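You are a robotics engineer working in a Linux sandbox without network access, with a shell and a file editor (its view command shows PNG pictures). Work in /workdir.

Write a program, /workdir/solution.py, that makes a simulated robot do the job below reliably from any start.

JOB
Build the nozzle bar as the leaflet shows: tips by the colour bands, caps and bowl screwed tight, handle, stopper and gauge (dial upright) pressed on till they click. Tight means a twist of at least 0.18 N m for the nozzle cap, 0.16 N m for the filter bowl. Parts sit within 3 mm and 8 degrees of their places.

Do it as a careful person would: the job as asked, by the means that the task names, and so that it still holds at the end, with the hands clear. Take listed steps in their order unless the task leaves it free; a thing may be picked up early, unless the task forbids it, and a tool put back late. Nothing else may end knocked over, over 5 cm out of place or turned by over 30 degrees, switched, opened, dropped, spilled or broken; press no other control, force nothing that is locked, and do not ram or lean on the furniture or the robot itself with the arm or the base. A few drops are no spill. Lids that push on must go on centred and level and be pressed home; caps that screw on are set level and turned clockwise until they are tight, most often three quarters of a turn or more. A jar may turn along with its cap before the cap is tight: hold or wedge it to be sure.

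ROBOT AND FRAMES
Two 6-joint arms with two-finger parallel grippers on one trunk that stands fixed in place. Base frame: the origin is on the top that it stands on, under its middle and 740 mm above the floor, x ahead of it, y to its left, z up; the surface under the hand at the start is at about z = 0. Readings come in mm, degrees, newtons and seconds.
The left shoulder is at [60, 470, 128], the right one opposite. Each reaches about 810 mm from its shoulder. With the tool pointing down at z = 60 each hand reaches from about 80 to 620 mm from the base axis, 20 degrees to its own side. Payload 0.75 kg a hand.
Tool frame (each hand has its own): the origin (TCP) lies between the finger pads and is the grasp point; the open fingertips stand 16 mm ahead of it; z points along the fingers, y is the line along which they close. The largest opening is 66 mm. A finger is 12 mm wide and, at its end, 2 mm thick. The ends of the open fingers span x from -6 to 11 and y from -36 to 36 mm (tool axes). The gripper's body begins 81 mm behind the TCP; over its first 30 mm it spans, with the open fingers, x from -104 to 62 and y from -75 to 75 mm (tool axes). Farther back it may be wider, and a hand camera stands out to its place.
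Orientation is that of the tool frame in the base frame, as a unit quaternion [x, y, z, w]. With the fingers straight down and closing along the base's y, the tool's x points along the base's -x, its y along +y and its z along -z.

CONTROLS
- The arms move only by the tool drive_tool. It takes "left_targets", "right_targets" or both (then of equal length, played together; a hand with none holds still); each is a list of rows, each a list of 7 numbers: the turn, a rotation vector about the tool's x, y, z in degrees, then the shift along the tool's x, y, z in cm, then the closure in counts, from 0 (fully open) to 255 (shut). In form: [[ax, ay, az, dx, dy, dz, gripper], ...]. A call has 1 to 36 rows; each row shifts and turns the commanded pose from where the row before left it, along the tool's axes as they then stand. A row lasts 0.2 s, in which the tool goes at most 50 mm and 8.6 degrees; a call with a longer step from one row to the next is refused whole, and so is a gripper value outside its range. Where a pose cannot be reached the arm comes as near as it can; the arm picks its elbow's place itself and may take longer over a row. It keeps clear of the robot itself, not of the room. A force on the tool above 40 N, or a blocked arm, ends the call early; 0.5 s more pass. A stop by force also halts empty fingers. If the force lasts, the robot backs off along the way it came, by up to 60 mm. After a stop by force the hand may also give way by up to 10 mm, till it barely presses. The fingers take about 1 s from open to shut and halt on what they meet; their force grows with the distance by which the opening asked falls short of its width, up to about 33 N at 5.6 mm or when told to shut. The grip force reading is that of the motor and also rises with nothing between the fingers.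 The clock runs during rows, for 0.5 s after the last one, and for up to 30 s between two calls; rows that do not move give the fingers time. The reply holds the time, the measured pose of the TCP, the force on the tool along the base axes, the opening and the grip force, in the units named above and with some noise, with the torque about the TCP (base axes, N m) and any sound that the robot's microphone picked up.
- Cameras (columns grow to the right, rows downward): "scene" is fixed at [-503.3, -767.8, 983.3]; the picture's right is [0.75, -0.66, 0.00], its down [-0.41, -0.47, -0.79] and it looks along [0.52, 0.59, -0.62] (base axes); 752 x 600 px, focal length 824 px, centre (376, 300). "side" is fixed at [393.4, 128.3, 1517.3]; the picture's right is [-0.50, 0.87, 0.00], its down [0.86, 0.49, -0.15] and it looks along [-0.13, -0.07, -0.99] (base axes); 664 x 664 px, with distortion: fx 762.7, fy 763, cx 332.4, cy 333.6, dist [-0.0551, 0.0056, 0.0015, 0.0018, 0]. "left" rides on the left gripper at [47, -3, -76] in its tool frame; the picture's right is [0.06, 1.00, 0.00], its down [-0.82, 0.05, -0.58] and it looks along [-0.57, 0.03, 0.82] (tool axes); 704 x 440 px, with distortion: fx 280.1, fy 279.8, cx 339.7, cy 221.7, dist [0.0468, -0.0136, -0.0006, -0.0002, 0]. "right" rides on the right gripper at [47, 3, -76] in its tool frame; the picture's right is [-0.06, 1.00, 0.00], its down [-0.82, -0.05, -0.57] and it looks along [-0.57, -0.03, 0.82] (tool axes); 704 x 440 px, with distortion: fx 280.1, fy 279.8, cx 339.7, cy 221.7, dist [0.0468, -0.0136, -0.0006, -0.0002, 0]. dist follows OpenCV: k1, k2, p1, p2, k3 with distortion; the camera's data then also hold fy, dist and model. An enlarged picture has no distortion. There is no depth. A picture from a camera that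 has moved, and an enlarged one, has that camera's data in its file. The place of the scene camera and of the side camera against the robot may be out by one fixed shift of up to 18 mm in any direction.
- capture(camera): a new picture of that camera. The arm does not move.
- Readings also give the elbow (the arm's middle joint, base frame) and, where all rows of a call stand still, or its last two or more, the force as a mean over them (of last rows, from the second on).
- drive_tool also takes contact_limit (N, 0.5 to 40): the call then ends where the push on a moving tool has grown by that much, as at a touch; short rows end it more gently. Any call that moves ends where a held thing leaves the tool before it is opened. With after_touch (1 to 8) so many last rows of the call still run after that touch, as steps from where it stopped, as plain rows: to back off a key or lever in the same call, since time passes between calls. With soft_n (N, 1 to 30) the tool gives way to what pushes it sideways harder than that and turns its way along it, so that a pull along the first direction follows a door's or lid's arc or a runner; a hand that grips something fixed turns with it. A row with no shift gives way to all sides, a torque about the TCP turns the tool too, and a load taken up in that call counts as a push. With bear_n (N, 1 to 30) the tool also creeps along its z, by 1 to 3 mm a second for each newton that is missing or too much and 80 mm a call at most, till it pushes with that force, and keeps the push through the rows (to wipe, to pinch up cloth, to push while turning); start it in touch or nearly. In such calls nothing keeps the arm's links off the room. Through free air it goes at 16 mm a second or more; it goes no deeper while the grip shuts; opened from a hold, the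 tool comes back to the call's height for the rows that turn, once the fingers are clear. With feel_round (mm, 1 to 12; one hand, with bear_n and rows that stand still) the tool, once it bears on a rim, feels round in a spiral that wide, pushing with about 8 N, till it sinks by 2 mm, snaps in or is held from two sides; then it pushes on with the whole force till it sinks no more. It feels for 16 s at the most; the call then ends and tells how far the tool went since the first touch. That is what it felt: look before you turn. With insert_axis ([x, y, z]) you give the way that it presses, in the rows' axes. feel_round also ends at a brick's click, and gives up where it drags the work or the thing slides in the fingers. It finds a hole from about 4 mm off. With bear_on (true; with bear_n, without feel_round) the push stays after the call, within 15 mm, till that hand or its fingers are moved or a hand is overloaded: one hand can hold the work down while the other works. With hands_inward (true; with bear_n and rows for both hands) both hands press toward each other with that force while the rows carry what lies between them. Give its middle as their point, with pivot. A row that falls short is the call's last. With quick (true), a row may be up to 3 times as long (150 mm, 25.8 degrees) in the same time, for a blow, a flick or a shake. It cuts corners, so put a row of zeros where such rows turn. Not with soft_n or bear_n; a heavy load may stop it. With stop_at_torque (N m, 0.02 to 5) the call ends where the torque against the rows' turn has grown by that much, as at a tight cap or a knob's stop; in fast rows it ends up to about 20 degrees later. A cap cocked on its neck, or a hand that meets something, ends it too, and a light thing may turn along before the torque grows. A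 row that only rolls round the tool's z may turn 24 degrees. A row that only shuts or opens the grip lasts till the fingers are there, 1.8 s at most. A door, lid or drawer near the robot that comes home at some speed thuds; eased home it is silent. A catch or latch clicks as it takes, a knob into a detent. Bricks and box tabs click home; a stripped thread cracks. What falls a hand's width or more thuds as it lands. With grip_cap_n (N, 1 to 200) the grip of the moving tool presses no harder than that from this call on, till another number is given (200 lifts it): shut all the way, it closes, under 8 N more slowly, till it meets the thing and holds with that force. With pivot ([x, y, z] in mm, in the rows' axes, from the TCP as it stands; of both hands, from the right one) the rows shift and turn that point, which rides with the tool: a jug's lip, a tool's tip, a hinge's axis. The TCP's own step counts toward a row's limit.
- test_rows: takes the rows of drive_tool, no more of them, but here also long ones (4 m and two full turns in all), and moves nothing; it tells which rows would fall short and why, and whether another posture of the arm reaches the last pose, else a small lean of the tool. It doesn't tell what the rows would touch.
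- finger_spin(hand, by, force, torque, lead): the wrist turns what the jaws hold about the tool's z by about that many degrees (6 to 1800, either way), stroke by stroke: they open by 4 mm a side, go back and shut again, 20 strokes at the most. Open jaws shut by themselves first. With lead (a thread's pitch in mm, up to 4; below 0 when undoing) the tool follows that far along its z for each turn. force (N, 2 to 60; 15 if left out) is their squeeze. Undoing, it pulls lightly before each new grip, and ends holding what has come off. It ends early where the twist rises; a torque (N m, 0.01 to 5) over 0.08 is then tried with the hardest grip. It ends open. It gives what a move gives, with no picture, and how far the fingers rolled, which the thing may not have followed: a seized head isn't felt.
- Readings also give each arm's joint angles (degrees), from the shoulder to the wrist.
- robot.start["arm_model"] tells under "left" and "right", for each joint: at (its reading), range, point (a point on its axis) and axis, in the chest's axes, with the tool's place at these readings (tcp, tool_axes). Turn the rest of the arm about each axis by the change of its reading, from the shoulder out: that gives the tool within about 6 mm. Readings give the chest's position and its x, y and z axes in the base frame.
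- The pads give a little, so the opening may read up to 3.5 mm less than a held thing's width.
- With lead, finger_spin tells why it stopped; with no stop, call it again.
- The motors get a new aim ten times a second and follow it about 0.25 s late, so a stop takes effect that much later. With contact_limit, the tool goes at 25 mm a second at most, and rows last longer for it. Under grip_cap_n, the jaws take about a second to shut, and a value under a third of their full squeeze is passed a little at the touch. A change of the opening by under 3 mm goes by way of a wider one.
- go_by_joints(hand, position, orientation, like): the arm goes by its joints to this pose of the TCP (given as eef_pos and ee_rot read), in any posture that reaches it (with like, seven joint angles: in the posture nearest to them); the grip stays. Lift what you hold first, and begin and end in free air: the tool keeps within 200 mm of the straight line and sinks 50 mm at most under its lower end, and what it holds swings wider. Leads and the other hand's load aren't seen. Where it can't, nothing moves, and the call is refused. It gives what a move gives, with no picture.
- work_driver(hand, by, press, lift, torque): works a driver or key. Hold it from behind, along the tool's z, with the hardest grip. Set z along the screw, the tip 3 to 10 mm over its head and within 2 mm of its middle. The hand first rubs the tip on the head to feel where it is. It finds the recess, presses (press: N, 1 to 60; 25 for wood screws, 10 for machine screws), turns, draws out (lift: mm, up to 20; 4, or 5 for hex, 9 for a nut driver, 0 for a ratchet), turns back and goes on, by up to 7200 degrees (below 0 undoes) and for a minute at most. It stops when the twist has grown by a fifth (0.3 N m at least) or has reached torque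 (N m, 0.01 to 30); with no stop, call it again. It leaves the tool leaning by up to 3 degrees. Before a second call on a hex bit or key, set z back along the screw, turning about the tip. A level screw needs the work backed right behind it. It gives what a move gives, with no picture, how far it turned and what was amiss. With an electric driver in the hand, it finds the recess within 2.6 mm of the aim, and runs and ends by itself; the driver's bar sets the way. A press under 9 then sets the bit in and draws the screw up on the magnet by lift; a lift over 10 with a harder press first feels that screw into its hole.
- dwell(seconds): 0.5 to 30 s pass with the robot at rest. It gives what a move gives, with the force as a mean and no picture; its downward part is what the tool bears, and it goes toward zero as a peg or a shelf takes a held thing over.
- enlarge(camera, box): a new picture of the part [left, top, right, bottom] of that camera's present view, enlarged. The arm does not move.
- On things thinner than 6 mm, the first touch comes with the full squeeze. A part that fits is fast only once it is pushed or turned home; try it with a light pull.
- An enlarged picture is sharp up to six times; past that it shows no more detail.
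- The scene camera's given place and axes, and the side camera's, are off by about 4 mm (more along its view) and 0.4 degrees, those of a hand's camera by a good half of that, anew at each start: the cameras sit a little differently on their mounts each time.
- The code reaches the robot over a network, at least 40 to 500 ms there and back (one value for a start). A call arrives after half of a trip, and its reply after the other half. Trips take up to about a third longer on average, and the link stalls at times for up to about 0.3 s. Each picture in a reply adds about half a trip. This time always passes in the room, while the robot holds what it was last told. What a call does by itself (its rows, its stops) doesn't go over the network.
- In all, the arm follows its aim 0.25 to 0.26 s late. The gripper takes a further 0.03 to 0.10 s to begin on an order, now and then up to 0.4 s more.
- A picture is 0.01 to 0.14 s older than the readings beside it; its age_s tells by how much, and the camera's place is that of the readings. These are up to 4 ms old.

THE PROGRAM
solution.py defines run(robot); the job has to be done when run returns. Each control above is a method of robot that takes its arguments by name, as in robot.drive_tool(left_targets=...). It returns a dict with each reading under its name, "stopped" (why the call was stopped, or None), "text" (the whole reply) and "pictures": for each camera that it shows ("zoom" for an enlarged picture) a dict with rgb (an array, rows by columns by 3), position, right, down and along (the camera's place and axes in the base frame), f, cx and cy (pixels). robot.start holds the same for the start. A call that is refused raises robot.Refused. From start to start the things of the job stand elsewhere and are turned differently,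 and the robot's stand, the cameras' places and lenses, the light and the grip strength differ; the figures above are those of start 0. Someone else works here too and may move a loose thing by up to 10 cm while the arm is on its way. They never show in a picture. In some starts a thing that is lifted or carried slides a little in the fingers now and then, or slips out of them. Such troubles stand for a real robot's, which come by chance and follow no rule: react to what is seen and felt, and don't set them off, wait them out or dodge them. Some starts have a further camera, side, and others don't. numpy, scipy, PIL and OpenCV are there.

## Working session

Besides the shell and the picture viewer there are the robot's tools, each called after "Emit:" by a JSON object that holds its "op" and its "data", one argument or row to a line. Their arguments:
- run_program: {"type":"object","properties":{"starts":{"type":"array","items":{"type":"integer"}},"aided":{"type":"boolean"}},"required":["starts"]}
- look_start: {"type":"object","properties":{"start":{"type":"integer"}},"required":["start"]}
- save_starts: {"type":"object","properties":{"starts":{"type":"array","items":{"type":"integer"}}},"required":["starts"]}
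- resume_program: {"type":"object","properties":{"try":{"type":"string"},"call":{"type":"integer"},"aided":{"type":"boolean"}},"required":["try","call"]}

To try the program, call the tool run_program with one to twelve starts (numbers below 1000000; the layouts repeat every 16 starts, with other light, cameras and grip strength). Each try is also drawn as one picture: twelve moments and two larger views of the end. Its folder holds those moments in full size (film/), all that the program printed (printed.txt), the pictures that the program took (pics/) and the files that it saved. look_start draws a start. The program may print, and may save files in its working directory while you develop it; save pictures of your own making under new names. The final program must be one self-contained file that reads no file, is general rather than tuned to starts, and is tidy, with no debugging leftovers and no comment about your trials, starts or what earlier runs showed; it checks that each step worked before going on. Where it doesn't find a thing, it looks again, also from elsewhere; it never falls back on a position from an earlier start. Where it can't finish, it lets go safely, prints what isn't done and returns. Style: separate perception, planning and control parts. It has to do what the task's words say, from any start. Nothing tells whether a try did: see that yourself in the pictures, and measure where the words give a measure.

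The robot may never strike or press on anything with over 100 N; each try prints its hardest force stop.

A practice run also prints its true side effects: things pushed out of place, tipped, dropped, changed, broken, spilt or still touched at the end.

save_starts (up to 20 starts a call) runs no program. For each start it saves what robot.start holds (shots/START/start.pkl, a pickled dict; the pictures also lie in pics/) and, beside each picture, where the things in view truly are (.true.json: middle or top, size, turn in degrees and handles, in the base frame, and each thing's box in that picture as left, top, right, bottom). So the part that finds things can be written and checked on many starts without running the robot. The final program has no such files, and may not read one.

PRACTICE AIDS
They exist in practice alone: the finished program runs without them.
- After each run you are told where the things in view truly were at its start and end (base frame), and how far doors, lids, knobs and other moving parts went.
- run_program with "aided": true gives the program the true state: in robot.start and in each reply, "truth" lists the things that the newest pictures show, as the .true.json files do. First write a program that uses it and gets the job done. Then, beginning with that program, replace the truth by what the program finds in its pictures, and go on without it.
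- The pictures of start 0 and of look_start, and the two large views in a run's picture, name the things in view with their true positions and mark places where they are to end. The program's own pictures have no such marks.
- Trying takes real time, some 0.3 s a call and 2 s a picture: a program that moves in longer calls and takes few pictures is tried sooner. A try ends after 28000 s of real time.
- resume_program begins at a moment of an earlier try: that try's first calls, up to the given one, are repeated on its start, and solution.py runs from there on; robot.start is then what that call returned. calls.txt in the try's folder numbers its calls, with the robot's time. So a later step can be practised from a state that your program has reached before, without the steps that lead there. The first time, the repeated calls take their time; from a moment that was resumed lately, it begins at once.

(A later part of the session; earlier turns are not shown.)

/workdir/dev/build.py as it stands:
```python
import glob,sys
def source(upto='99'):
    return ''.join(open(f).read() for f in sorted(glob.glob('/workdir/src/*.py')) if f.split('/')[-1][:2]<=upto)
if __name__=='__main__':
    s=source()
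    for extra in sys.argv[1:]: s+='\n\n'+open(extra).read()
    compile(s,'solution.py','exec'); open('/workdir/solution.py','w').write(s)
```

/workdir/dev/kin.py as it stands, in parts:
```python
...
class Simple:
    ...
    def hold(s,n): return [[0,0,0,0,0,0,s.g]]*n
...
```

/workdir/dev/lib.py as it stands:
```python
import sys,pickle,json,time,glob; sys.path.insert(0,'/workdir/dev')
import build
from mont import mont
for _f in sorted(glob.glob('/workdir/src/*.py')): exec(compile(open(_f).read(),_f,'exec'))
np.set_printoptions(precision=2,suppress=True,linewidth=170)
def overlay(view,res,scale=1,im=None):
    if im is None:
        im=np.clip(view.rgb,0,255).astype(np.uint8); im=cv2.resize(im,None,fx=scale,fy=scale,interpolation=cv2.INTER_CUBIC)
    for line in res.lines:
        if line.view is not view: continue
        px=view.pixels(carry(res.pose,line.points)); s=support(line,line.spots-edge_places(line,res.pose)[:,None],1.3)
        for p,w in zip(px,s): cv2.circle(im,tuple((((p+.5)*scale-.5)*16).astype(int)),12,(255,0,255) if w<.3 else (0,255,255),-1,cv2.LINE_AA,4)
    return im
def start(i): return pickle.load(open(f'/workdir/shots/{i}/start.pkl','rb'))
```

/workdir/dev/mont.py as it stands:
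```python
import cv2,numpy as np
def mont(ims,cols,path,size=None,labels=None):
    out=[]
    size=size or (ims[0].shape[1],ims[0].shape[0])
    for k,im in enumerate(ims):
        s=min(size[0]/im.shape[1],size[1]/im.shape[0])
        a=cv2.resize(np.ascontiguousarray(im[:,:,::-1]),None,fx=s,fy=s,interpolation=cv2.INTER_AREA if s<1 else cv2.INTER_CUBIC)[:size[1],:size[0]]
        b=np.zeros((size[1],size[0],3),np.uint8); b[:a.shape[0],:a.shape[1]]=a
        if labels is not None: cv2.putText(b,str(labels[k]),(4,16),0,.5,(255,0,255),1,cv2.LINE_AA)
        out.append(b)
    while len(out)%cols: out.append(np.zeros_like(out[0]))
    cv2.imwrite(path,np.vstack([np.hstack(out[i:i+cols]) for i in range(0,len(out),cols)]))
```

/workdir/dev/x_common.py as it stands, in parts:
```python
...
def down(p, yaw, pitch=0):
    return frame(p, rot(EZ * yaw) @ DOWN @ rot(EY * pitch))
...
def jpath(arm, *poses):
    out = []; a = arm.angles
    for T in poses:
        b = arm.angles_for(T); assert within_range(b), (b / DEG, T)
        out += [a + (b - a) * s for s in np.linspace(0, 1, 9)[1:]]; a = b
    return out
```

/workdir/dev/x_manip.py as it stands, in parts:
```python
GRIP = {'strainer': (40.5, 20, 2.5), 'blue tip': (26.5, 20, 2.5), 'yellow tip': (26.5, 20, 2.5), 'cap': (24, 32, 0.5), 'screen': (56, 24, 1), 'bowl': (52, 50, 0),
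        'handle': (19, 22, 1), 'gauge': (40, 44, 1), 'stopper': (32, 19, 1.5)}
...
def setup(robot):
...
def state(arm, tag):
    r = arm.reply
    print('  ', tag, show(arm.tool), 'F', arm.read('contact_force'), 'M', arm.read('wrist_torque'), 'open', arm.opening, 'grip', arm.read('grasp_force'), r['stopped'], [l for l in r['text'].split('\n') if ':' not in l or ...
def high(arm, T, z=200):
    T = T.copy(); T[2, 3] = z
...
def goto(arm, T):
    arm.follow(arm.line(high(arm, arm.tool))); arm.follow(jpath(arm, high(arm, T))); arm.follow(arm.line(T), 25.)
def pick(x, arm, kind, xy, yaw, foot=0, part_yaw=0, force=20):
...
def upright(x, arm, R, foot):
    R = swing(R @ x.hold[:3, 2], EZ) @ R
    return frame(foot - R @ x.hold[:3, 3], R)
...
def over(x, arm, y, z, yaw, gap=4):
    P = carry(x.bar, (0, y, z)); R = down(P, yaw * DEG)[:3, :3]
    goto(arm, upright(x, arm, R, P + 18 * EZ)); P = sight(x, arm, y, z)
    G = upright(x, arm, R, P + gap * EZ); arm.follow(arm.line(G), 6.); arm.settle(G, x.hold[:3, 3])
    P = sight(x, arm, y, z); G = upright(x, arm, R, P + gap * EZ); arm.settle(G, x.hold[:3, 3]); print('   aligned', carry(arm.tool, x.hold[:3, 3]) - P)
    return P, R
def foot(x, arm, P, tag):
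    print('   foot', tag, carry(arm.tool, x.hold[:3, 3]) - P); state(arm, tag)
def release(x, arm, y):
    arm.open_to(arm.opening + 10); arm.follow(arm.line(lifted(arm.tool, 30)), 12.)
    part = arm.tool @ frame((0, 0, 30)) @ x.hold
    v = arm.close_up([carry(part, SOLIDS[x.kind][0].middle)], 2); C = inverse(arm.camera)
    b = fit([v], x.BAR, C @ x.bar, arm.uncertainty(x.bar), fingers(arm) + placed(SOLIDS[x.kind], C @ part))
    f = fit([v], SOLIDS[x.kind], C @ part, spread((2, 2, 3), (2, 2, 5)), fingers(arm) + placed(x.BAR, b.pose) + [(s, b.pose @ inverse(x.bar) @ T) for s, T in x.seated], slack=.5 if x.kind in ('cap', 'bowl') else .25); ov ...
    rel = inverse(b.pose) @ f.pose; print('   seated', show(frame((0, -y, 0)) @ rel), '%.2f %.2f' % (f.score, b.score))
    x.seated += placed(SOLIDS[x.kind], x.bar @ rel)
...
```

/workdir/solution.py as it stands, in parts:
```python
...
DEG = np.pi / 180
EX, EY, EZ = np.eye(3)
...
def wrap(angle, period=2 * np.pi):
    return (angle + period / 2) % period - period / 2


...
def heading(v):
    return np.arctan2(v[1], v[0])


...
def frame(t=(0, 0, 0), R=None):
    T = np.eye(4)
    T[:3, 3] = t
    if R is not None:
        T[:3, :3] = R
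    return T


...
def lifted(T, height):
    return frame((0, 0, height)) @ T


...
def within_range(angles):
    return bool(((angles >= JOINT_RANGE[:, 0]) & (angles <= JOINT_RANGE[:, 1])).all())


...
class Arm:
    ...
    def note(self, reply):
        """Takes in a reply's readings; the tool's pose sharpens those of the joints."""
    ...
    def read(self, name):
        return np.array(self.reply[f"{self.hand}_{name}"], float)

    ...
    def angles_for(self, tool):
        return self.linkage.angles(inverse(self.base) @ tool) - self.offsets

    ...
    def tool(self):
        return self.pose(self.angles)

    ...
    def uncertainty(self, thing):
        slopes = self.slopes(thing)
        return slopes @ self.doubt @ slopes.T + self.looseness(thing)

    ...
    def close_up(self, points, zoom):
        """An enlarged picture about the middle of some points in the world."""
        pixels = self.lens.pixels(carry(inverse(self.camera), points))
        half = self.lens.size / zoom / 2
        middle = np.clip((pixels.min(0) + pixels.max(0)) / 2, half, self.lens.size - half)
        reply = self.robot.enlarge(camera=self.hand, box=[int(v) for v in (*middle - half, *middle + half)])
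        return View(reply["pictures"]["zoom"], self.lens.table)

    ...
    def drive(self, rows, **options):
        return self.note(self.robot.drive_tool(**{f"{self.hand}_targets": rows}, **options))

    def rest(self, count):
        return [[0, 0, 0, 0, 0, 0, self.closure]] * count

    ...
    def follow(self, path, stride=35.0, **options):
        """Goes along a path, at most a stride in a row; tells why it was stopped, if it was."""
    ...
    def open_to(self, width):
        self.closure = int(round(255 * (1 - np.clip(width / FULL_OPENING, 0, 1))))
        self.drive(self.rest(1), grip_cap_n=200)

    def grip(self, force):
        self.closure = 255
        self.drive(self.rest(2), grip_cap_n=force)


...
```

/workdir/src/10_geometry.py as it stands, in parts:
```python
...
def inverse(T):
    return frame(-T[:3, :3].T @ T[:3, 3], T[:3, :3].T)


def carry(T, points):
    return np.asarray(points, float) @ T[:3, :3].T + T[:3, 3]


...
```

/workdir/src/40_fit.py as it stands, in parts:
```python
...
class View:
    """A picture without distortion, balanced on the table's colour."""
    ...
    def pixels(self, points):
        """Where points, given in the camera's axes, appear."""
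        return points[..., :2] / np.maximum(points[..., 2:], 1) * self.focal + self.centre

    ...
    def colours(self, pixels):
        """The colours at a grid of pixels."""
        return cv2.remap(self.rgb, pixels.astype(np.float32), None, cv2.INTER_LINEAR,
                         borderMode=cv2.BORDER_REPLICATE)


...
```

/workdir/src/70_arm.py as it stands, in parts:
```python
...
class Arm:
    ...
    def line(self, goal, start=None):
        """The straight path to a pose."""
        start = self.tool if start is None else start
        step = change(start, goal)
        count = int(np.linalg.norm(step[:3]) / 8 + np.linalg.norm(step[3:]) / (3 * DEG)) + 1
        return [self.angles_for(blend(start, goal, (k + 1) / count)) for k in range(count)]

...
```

View /workdir/pics/a.png

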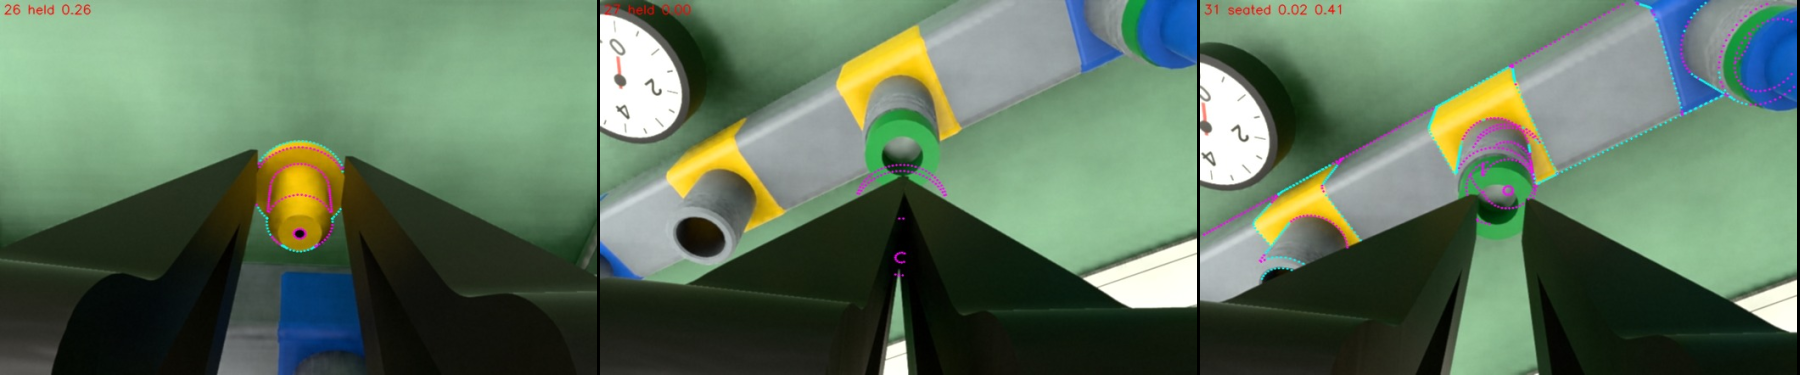

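View /workdir/runs/013_start0/film.png

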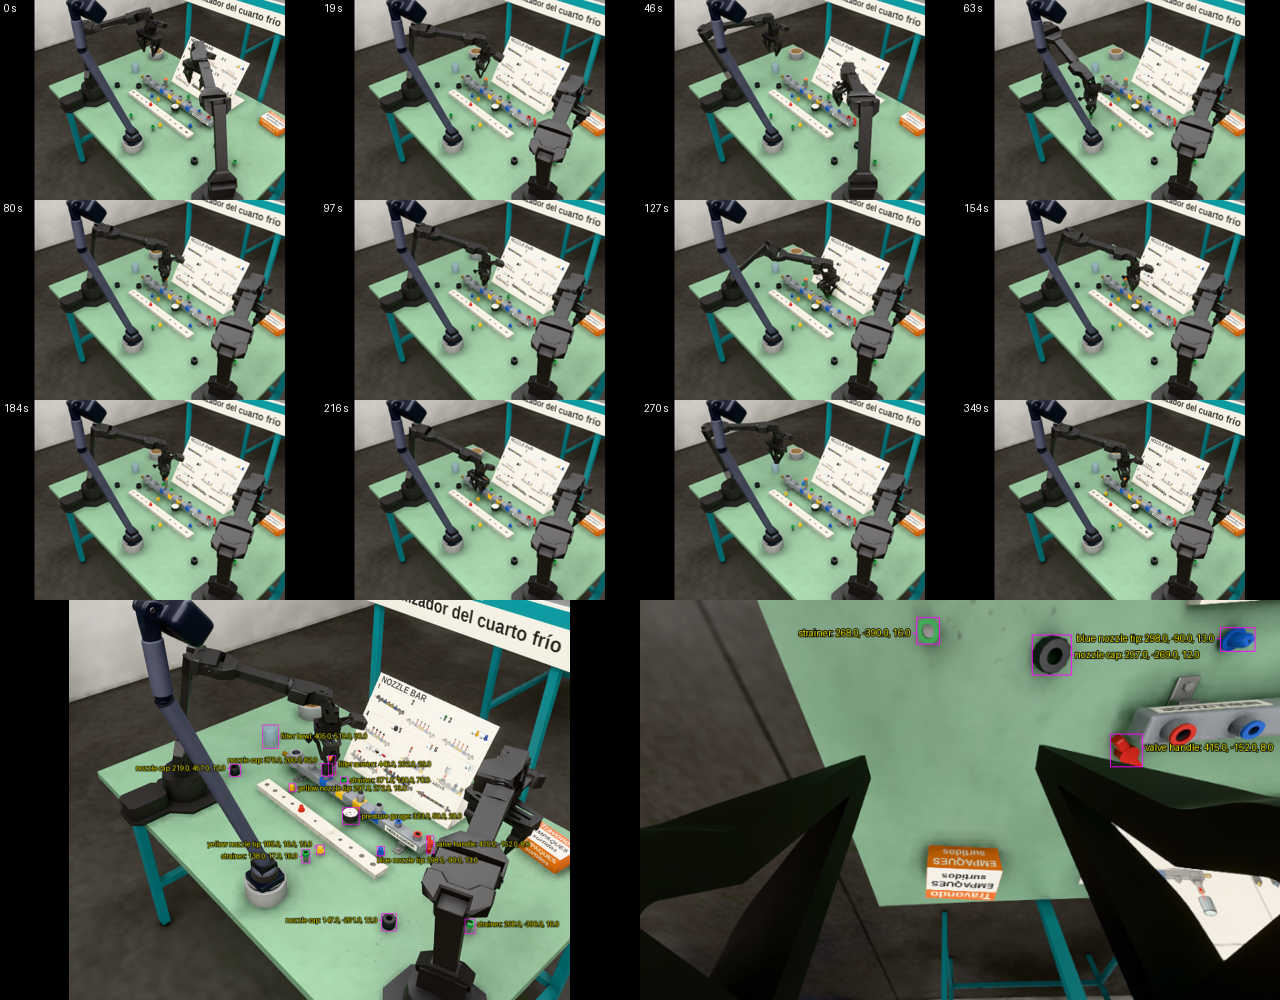

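```bash
cd /workdir/dev; python3 - <<'E'
from lib import *
TB=pickle.load(open('truebar.pkl','rb')); ims=[]
for i in range(16):
    s=start(i); v=View(s['pictures']['side']); T=TB[i]['cams'][0]
    xs,ys=np.meshgrid(np.arange(520,20,-1.),np.arange(300,-300,-1.),indexing='ij')
    im=np.clip(v.colours(v.pixels(carry(inverse(T),np.stack([xs,ys,0*xs+28],-1)))),0,255).astype(np.uint8)
    for x in range(100,501,100): cv2.line(im,(0,520-x),(12,520-x),(255,0,255))
    for y in range(-200,201,100): cv2.line(im,(300-y,488),(300-y,500),(255,0,255))
    ims.append(im)
mont(ims,4,'../pics/a.png',size=(480,400),labels=range(16))
E
```

```text
(no output)
```

View /workdir/pics/a.png

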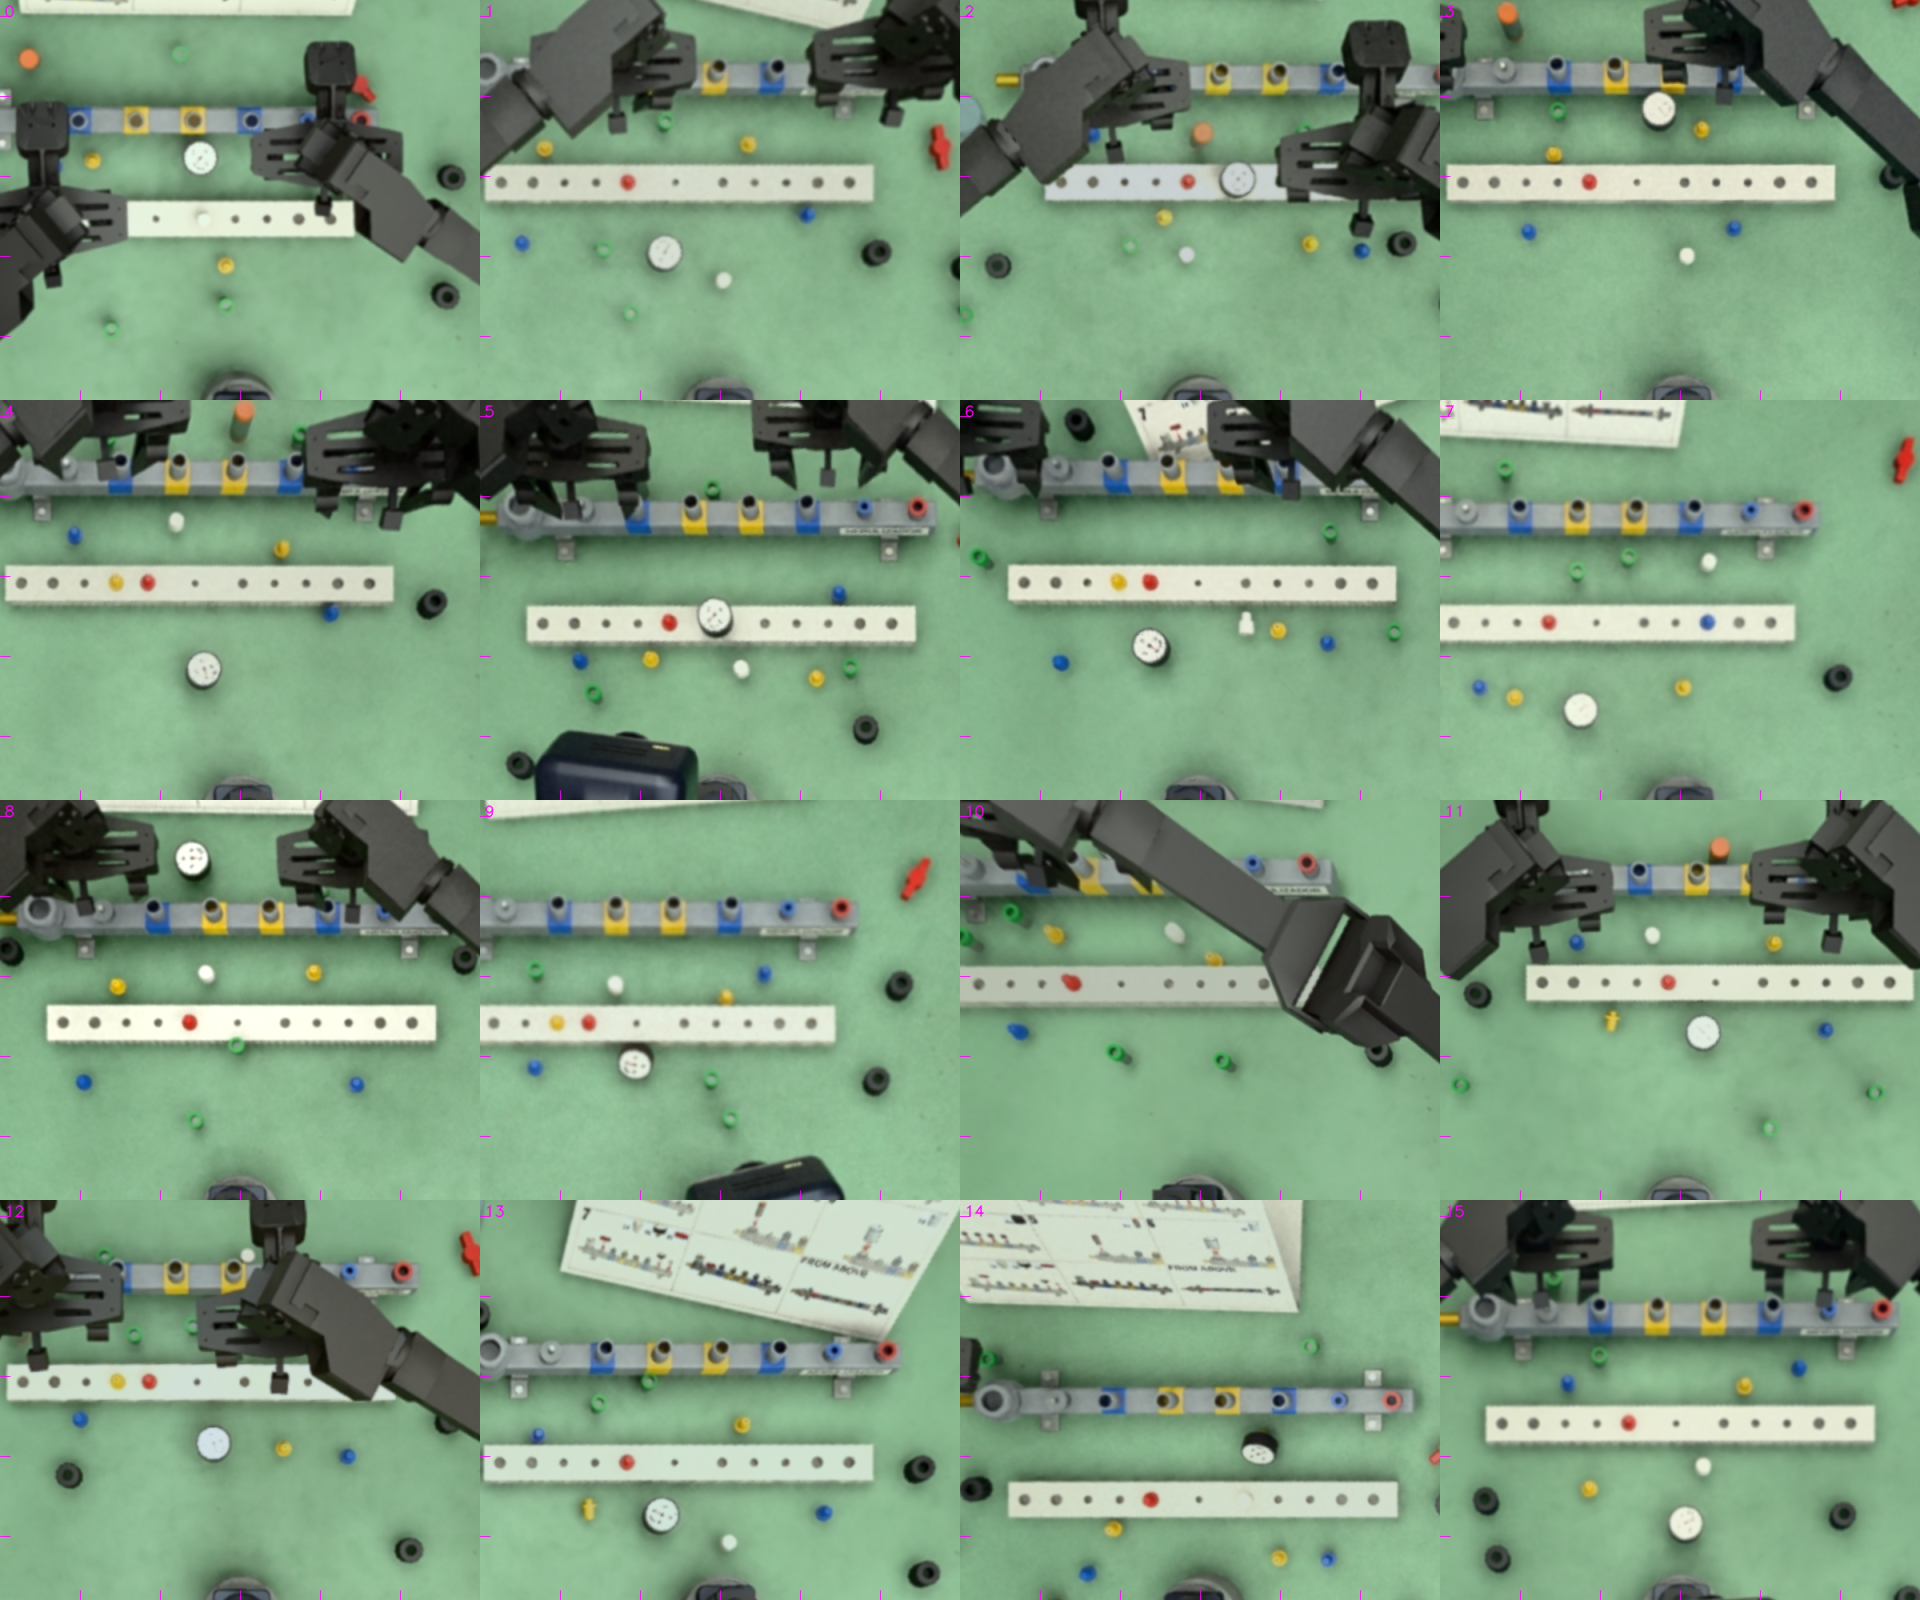

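```bash
cd /workdir && cat > dev/build.py <<'E'
import glob,sys
def source():
    return ''.join(open(f).read() for f in sorted(glob.glob('/workdir/src/*.py')))
SHIM='''import sys
sys.path.insert(0, "/workdir/dev")
import built, spy


def run(robot):
    spy.run(built, robot)
'''
if __name__=='__main__':
    s=source()
    for extra in sys.argv[1:]: s+='\n\n'+open(extra).read()
    compile(s,'solution.py','exec')
    if sys.argv[1:]: open('/workdir/dev/built.py','w').write(s); s=SHIM
    open('/workdir/solution.py','w').write(s)
E
cat > dev/spy.py <<'E'
import time,sys,os,collections,traceback
class Spy:
    def __init__(s,robot): s.__dict__.update(robot=robot,start=robot.start,Refused=robot.Refused,calls=0,spent=collections.defaultdict(lambda:[0,0.,0.]),clock=robot.start.get('time_s',0))
    def __getattr__(s,name):
        if name.startswith('__'): raise AttributeError(name)
        def call(**kw):
            t=time.time(); s.calls+=1; r=getattr(s.robot,name)(**kw); e=s.spent[name]; e[0]+=1; e[1]+=time.time()-t
            if 'time_s' in r: e[2]+=r['time_s']-s.clock; s.clock=r['time_s']
            return r
        return call
def run(mod,robot):
    out=sys.stdout; sys.stdout=open('log.txt','w',buffering=1); s=Spy(robot); t=time.time(); c=time.process_time(); tail=''
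    try: tail=mod.run(s) or ''
    except Exception: tail=traceback.format_exc(limit=-3); traceback.print_exc(file=sys.stdout)
    sys.stdout=out
    print(time.strftime('%H:%M:%S',time.gmtime(t)),'real %.0f cpu %.0f'%(time.time()-t,time.process_time()-c),{k:'%d %.0fs sim %.0f'%tuple(v) for k,v in s.spent.items()},tail)
E
python3 - <<'E'
p='/workdir/dev/x_manip.py'; s=open(p).read()
s=s.replace("(26.5, 20, 2.5)","(29.5, 14, 2.5)").replace("(40.5, 20, 2.5)","(40, 20, 2.5)")
s=s.replace("""[l for l in r['text'].split('\\n') if ':' not in l or 'sound' in l.lower() or 'heard' in l.lower()])""","""[l for l in r['text'].split('\\n') if not l.startswith(('left_', 'right_', 'time_s', 'chest', 'left joints', 'right joints', 'stopped'))])""")
s=s.replace("part = arm.tool @ frame((0, 0, 30)) @ x.hold\n","part = was\n").replace("def release(x, arm, y):\n","def release(x, arm, y, z=None):\n    was = arm.tool @ x.hold\n    if z is not None: was[2, 3] = z\n")
s+='''
SHOTS = []
def tour(x, arm, y, z, yaws, tag, heights=(35, 60)):
    arm.open_to(66)
    for k, yaw in enumerate(yaws):
        P = carry(x.bar, (0, y, z)); T = down(P + heights[k % 2] * EZ, yaw * DEG, (0, 12, -12)[k % 3] * DEG) @ frame((-8, 0, 0))
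        if not within_range(arm.angles_for(T)): continue
        arm.follow(jpath(arm, T)); v = arm.close_up([P - 15 * EZ], 1.8); v.rgb = v.rgb.astype(np.float16)
        SHOTS.append((tag, v.__dict__, inverse(arm.camera) @ x.bar, arm.uncertainty(x.bar), arm.mount.copy(), arm.opening))
    pickle.dump(SHOTS, open('shots.pkl', 'wb'))
'''
open(p,'w').write(s)
E
cat > dev/x1.py <<'E'
import os
def enter(x, arm, P, R, depth, steps=()):
    arm.follow(arm.line(upright(x, arm, R, P - 6 * EZ)), 3.); foot(x, arm, P, 'entry')
    if carry(arm.tool, x.hold[:3, 3])[2] > P[2] - 2.5:
        arm.drive(arm.rest(3), bear_n=4, feel_round=4); arm.trail *= 0; foot(x, arm, P, 'felt')
    if depth: arm.follow(arm.line(upright(x, arm, R, P - depth * EZ)), 5.); foot(x, arm, P, 'home')
def press(x, arm, P, n, step=5):
    for k in range(n):
        d = arm.tool[:3, :3].T @ -EZ * step / 20
        arm.drive([[0, 0, 0, *map(float, d), arm.closure]] * 2 + arm.rest(2)); foot(x, arm, P, 'press %d' % k)
        if arm.read('contact_force')[2] > 32 or arm.reply['stopped']: break
    d = arm.tool[:3, :3].T @ EZ * (k + 1) * step / 40 * .8
    arm.drive([[0, 0, 0, *map(float, d), arm.closure]] * 4 + arm.rest(2)); foot(x, arm, P, 'eased')
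def own_spin(x, arm, P, strokes, torque):
    w = arm.opening
    for k in range(strokes):
        room = arm.reply[arm.hand + " joints allow a turn about the tool's z of"]; print('room', room)
        arm.closure = int(255 * (1 - min(w + 12, 66) / 66)); arm.drive(arm.rest(1))
        back = max(min(room), -270) + 15; n = int(-back // 23 + 1)
        arm.drive([[0, 0, back / n, 0, 0, 0, arm.closure]] * n); arm.grip(200); foot(x, arm, P, 'regrip')
        for j in range(4):
            arm.drive([[0, 0, 12, 0, 0, 0.008, 255]] * 5, stop_at_torque=torque); foot(x, arm, P, 'turn %d %d' % (k, j))
            if arm.reply['stopped']: print(arm.reply['stopped']); return
def run(robot):
    n = int(os.getcwd().split('start')[-1]); x = setup(robot); L, Rt = x.arms['left'], x.arms['right']
    if n == 2:
        arm = L; tour(x, arm, 245, 70, (0, 60, -60, 120, -120), 'bare')
        pick(x, arm, 'screen', (350, 0), -45); P, R = over(x, arm, 245, 70, -30); enter(x, arm, P, R, 12); press(x, arm, P, 3); release(x, arm, 245)
        tour(x, arm, 245, 115, (0, 70, -70), 'screen')
        pick(x, arm, 'bowl', (374, 294), -30, force=200); P, R = over(x, arm, 245, 116, -30)
        for d in (15, 35, 45, 52, 58): arm.follow(arm.line(upright(x, arm, R, P - d * EZ)), 5.); foot(x, arm, P, 'down %d' % d)
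        arm.follow(arm.line(lifted(arm.tool, 6)), 5.); foot(x, arm, P, 'ease')
        for k in range(4):
            r = arm.note(robot.finger_spin(hand='left', by=360, torque=0.25, lead=3)); foot(x, arm, P, 'spun')
            if r['stopped'] or r['fingers rolled'] < 350: break
        release(x, arm, 245); tour(x, arm, 245, 125, (0, 70, -70), 'bowl')
    if n == 18:
        arm = Rt; tour(x, arm, -175, 66, (0, 60, -60), 'bare'); tour(x, arm, -240, 66, (120, -120, 20), 'bare')
        pick(x, arm, 'gauge', (295, -45), 80, foot=6, force=200); P, R = over(x, arm, -175, 66.5, 0); enter(x, arm, P, R, 0); press(x, arm, P, 9); release(x, arm, -175)
        pick(x, arm, 'stopper', (201, 16), 45, force=200); P, R = over(x, arm, -240, 66.5, 80); enter(x, arm, P, R, 0); press(x, arm, P, 9); release(x, arm, -240)
        tour(x, arm, -175, 95, (0, 60, -60), 'gauge stopper'); tour(x, arm, -240, 95, (120, -120, 20), 'gauge stopper')
    if n == 34:
        arm = Rt; yaw = [t for t in robot.start['truth'] if t['name'] == 'valve handle'][0]['yaw']; g = wrap(yaw - 20, 180) + 20
        pick(x, arm, 'handle', (504, -331), g, part_yaw=yaw, force=200)
        P = carry(arm.base, (150, -10, 0)); R = down(P, 90 * DEG)[:3, :3]; goto(arm, upright(x, arm, R, P + 10 * EZ))
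        arm.follow(arm.line(upright(x, arm, R, P - 4 * EZ)), 4.); foot(x, arm, P, 'set'); arm.open_to(40); goto(arm, down((300, -380, 200), 0))
        arm = L; tour(x, arm, 170, 70, (0, 60, -60, 120), 'bare'); pick(x, arm, 'handle', (150, -10), -90, part_yaw=90, force=200)
        print('wing', heading(x.hold[:3, 0]) / DEG)
        P, R = over(x, arm, 170, 75.5, -90); enter(x, arm, P, R, 0); press(x, arm, P, 9); release(x, arm, 170); tour(x, arm, 170, 85, (0, 60, -60, 120), 'handle')
    if n == 50:
        arm = Rt; tour(x, arm, -105, 78, (0, 60, -60, 120), 'bare')
        pick(x, arm, 'strainer', (357, -131), 90); P, R = over(x, arm, -105, 78, 30); enter(x, arm, P, R, 27); release(x, arm, -105, 54); tour(x, arm, -105, 86, (0, 60, -60), 'strainer')
        pick(x, arm, 'blue tip', (208, -208), 0); P, R = over(x, arm, -105, 86, 30); enter(x, arm, P, R, 9); release(x, arm, -105, 80); tour(x, arm, -105, 100, (0, 60, -60), 'tip')
        pick(x, arm, 'cap', (217, -258), 0, force=200); P, R = over(x, arm, -105, 106, 30)
        for d in (10, 25, 31): arm.follow(arm.line(upright(x, arm, R, P - d * EZ)), 4.); foot(x, arm, P, 'down %d' % d)
        own_spin(x, arm, P, 6, .2); release(x, arm, -105); tour(x, arm, -105, 100, (0, 60, -60), 'cap')
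E
python3 dev/build.py dev/x_common.py dev/x_manip.py dev/x1.py
```

```text
(no output)
```

Emit:
{"op": "run_program", "data": {
  "starts": [2,18,34,50],
  "aided": true
}}

```text
start 2: the program ran to its end; ended at 317 s after 115 calls; force stops 0; side effects: none; picture: runs/014_start2/film.png
truly, at the start (base frame, mm): strainer middle [127.0, 296.0, 16.0], turned -30.0 degrees; strainer middle [513.0, 374.0, 16.0], turned 2.0 degrees; strainer middle [214.0, 88.0, 16.0], turned 142.0 degrees; strainer middle [357.0, -131.0, 16.0], turned -150.0 degrees; blue nozzle tip middle [357.0, 135.0, 13.0], turned 48.0 degrees; blue nozzle tip middle [208.0, -208.0, 13.0], turned -91.0 degrees; yellow nozzle tip middle [251.0, 44.0, 13.0], turned -132.0 degrees; yellow nozzle tip middle [217.0, -142.0, 13.0], turned -96.0 degrees; filter screen middle [350.0, 0.0, 29.0], turned -43.0 degrees; nozzle cap middle [189.0, 255.0, 12.0], turned -101.0 degrees; nozzle cap middle [328.0, 399.0, 12.0], turned 133.0 degrees; nozzle cap middle [217.0, -258.0, 12.0], turned 2.0 degrees; nozzle cap middle [140.0, -325.0, 12.0], turned -43.0 degrees; filter bowl middle [374.0, 294.0, 30.0], turned 72.0 degrees; valve handle middle [504.0, -331.0, 8.0], turned -148.0 degrees; pressure gauge middle [295.0, -45.0, 26.0], turned -90.0 degrees
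truly, at the end (base frame, mm): strainer middle [127.0, 296.0, 16.0], turned -30.0 degrees; strainer middle [513.0, 374.0, 16.0], turned 2.0 degrees; strainer middle [214.0, 88.0, 16.0], turned 142.0 degrees; strainer middle [357.0, -131.0, 16.0], turned -150.0 degrees; blue nozzle tip middle [357.0, 135.0, 13.0], turned 48.0 degrees; blue nozzle tip middle [208.0, -208.0, 13.0], turned -91.0 degrees; yellow nozzle tip middle [251.0, 44.0, 13.0], turned -132.0 degrees; yellow nozzle tip middle [217.0, -142.0, 13.0], turned -96.0 degrees; filter screen middle [419.0, 191.0, 85.0], turned -27.0 degrees; nozzle cap middle [189.0, 255.0, 12.0], turned -101.0 degrees; nozzle cap middle [328.0, 399.0, 12.0], turned 133.0 degrees; nozzle cap middle [217.0, -258.0, 12.0], turned 2.0 degrees; nozzle cap middle [140.0, -325.0, 12.0], turned -43.0 degrees; filter bowl middle [420.0, 190.0, 88.0], turned -76.0 degrees; valve handle middle [504.0, -331.0, 8.0], turned -148.0 degrees; pressure gauge middle [295.0, -45.0, 26.0], turned -90.0 degrees
00:26:11 real 251 cpu 3 {'drive_tool': '81 130s sim 200', 'enlarge': '25 26s sim 0', 'capture': '5 6s sim 0', 'finger_spin': '4 87s sim 116'}

start 18: the program ran to its end; ended at 211 s after 108 calls; force stops 0; side effects: none; picture: runs/014_start18/film.png
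truly, at the start (base frame, mm): strainer middle [127.0, 296.0, 16.0], turned -30.0 degrees; strainer middle [513.0, 374.0, 16.0], turned 2.0 degrees; strainer middle [214.0, 88.0, 16.0], turned 142.0 degrees; strainer middle [357.0, -131.0, 16.0], turned -150.0 degrees; blue nozzle tip middle [357.0, 135.0, 13.0], turned 48.0 degrees; blue nozzle tip middle [208.0, -208.0, 13.0], turned -91.0 degrees; yellow nozzle tip middle [251.0, 44.0, 13.0], turned -132.0 degrees; yellow nozzle tip middle [217.0, -142.0, 13.0], turned -96.0 degrees; filter screen middle [350.0, -1.0, 29.0], turned -43.0 degrees; nozzle cap middle [189.0, 255.0, 12.0], turned -101.0 degrees; nozzle cap middle [328.0, 399.0, 12.0], turned 133.0 degrees; nozzle cap middle [217.0, -258.0, 12.0], turned 2.0 degrees; nozzle cap middle [140.0, -325.0, 12.0], turned -43.0 degrees; filter bowl middle [374.0, 294.0, 30.0], turned 72.0 degrees; valve handle middle [504.0, -331.0, 8.0], turned -148.0 degrees; pressure gauge middle [295.0, -45.0, 26.0], turned -90.0 degrees
truly, at the end (base frame, mm): strainer middle [127.0, 296.0, 16.0], turned -30.0 degrees; strainer middle [513.0, 374.0, 16.0], turned 2.0 degrees; strainer middle [214.0, 88.0, 16.0], turned 142.0 degrees; strainer middle [357.0, -131.0, 16.0], turned -150.0 degrees; blue nozzle tip middle [357.0, 135.0, 13.0], turned 48.0 degrees; blue nozzle tip middle [208.0, -208.0, 13.0], turned -91.0 degrees; yellow nozzle tip middle [251.0, 44.0, 13.0], turned -132.0 degrees; yellow nozzle tip middle [217.0, -142.0, 13.0], turned -96.0 degrees; filter screen middle [350.0, -1.0, 29.0], turned -43.0 degrees; nozzle cap middle [189.0, 255.0, 12.0], turned -101.0 degrees; nozzle cap middle [328.0, 399.0, 12.0], turned 133.0 degrees; nozzle cap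 middle [217.0, -258.0, 12.0], turned 2.0 degrees; nozzle cap middle [140.0, -325.0, 12.0], turned -43.0 degrees; filter bowl middle [374.0, 294.0, 30.0], turned 72.0 degrees; valve handle middle [504.0, -331.0, 8.0], turned -148.0 degrees; pressure gauge middle [420.0, -230.0, 74.0], turned -169.0 degrees
00:26:12 real 171 cpu 3 {'drive_tool': '76 136s sim 211', 'enlarge': '26 26s sim 0', 'capture': '6 7s sim 0'}

start 34: the program ran to its end; ended at 194 s after 94 calls; force stops 0; side effects: none; picture: runs/014_start34/film.png
truly, at the start (base frame, mm): strainer middle [127.0, 296.0, 16.0], turned -30.0 degrees; strainer middle [513.0, 374.0, 16.0], turned 2.0 degrees; strainer middle [214.0, 88.0, 16.0], turned 142.0 degrees; strainer middle [357.0, -131.0, 16.0], turned -150.0 degrees; blue nozzle tip middle [357.0, 135.0, 13.0], turned 48.0 degrees; blue nozzle tip middle [208.0, -208.0, 13.0], turned -91.0 degrees; yellow nozzle tip middle [251.0, 44.0, 13.0], turned -132.0 degrees; yellow nozzle tip middle [217.0, -142.0, 13.0], turned -96.0 degrees; filter screen middle [350.0, -1.0, 29.0], turned -43.0 degrees; nozzle cap middle [189.0, 255.0, 12.0], turned -101.0 degrees; nozzle cap middle [328.0, 399.0, 12.0], turned 133.0 degrees; nozzle cap middle [217.0, -258.0, 12.0], turned 2.0 degrees; nozzle cap middle [140.0, -325.0, 12.0], turned -43.0 degrees; filter bowl middle [374.0, 294.0, 30.0], turned 72.0 degrees; valve handle middle [504.0, -331.0, 8.0], turned -148.0 degrees; pressure gauge middle [295.0, -45.0, 26.0], turned -90.0 degrees
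truly, at the end (base frame, mm): strainer middle [127.0, 296.0, 16.0], turned -30.0 degrees; strainer middle [513.0, 374.0, 16.0], turned 2.0 degrees; strainer middle [214.0, 88.0, 16.0], turned 142.0 degrees; strainer middle [357.0, -131.0, 16.0], turned -150.0 degrees; blue nozzle tip middle [357.0, 135.0, 13.0], turned 48.0 degrees; blue nozzle tip middle [208.0, -208.0, 13.0], turned -91.0 degrees; yellow nozzle tip middle [251.0, 44.0, 13.0], turned -132.0 degrees; yellow nozzle tip middle [217.0, -142.0, 13.0], turned -96.0 degrees; filter screen middle [350.0, -1.0, 29.0], turned -43.0 degrees; nozzle cap middle [189.0, 255.0, 12.0], turned -101.0 degrees; nozzle cap middle [328.0, 399.0, 12.0], turned 133.0 degrees; nozzle cap middle [217.0, -258.0, 12.0], turned 2.0 degrees; nozzle cap middle [140.0, -325.0, 12.0], turned -43.0 degrees; filter bowl middle [374.0, 294.0, 30.0], turned 72.0 degrees; valve handle middle [504.0, -331.0, 8.0], turned -147.0 degrees; pressure gauge middle [295.0, -45.0, 26.0], turned -90.0 degrees
00:26:11 real 137 cpu 3 {'drive_tool': '69 109s sim 194', 'enlarge': '19 19s sim 0', 'capture': '6 7s sim 0'}

start 50: the program ran to its end; ended at 314 s after 160 calls; force stops 0; side effects: none; picture: runs/014_start50/film.png
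truly, at the start (base frame, mm): strainer middle [127.0, 296.0, 16.0], turned -30.0 degrees; strainer middle [513.0, 374.0, 16.0], turned 2.0 degrees; strainer middle [214.0, 88.0, 16.0], turned 142.0 degrees; strainer middle [357.0, -131.0, 16.0], turned -150.0 degrees; blue nozzle tip middle [357.0, 135.0, 13.0], turned 48.0 degrees; blue nozzle tip middle [208.0, -208.0, 13.0], turned -91.0 degrees; yellow nozzle tip middle [251.0, 44.0, 13.0], turned -132.0 degrees; yellow nozzle tip middle [217.0, -142.0, 13.0], turned -96.0 degrees; filter screen middle [350.0, -1.0, 29.0], turned -43.0 degrees; nozzle cap middle [189.0, 255.0, 12.0], turned -101.0 degrees; nozzle cap middle [328.0, 399.0, 12.0], turned 133.0 degrees; nozzle cap middle [217.0, -258.0, 12.0], turned 2.0 degrees; nozzle cap middle [140.0, -325.0, 12.0], turned -43.0 degrees; filter bowl middle [374.0, 294.0, 30.0], turned 72.0 degrees; valve handle middle [504.0, -331.0, 8.0], turned -148.0 degrees; pressure gauge middle [295.0, -45.0, 26.0], turned -90.0 degrees
truly, at the end (base frame, mm): strainer middle [127.0, 296.0, 16.0], turned -30.0 degrees; strainer middle [513.0, 374.0, 16.0], turned 2.0 degrees; strainer middle [214.0, 88.0, 16.0], turned 142.0 degrees; blue nozzle tip middle [357.0, 135.0, 13.0], turned 48.0 degrees; blue nozzle tip middle [419.0, -161.0, 92.0], turned -62.0 degrees; yellow nozzle tip middle [251.0, 44.0, 13.0], turned -132.0 degrees; yellow nozzle tip middle [217.0, -142.0, 13.0], turned -96.0 degrees; filter screen middle [350.0, -1.0, 29.0], turned -43.0 degrees; nozzle cap middle [189.0, 255.0, 12.0], turned -101.0 degrees; nozzle cap middle [328.0, 399.0, 12.0], turned 133.0 degrees; nozzle cap middle [420.0, -160.0, 80.0], turned -17.0 degrees; nozzle cap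 middle [140.0, -325.0, 12.0], turned -43.0 degrees; filter bowl middle [374.0, 294.0, 30.0], turned 72.0 degrees; valve handle middle [504.0, -331.0, 8.0], turned -148.0 degrees; pressure gauge middle [295.0, -45.0, 26.0], turned -90.0 degrees; drain stopper middle [203.0, 17.0, 14.0], turned 9.0 degrees
00:26:12 real 265 cpu 4 {'drive_tool': '121 218s sim 313', 'enlarge': '33 36s sim 0', 'capture': '6 7s sim 0'}
```

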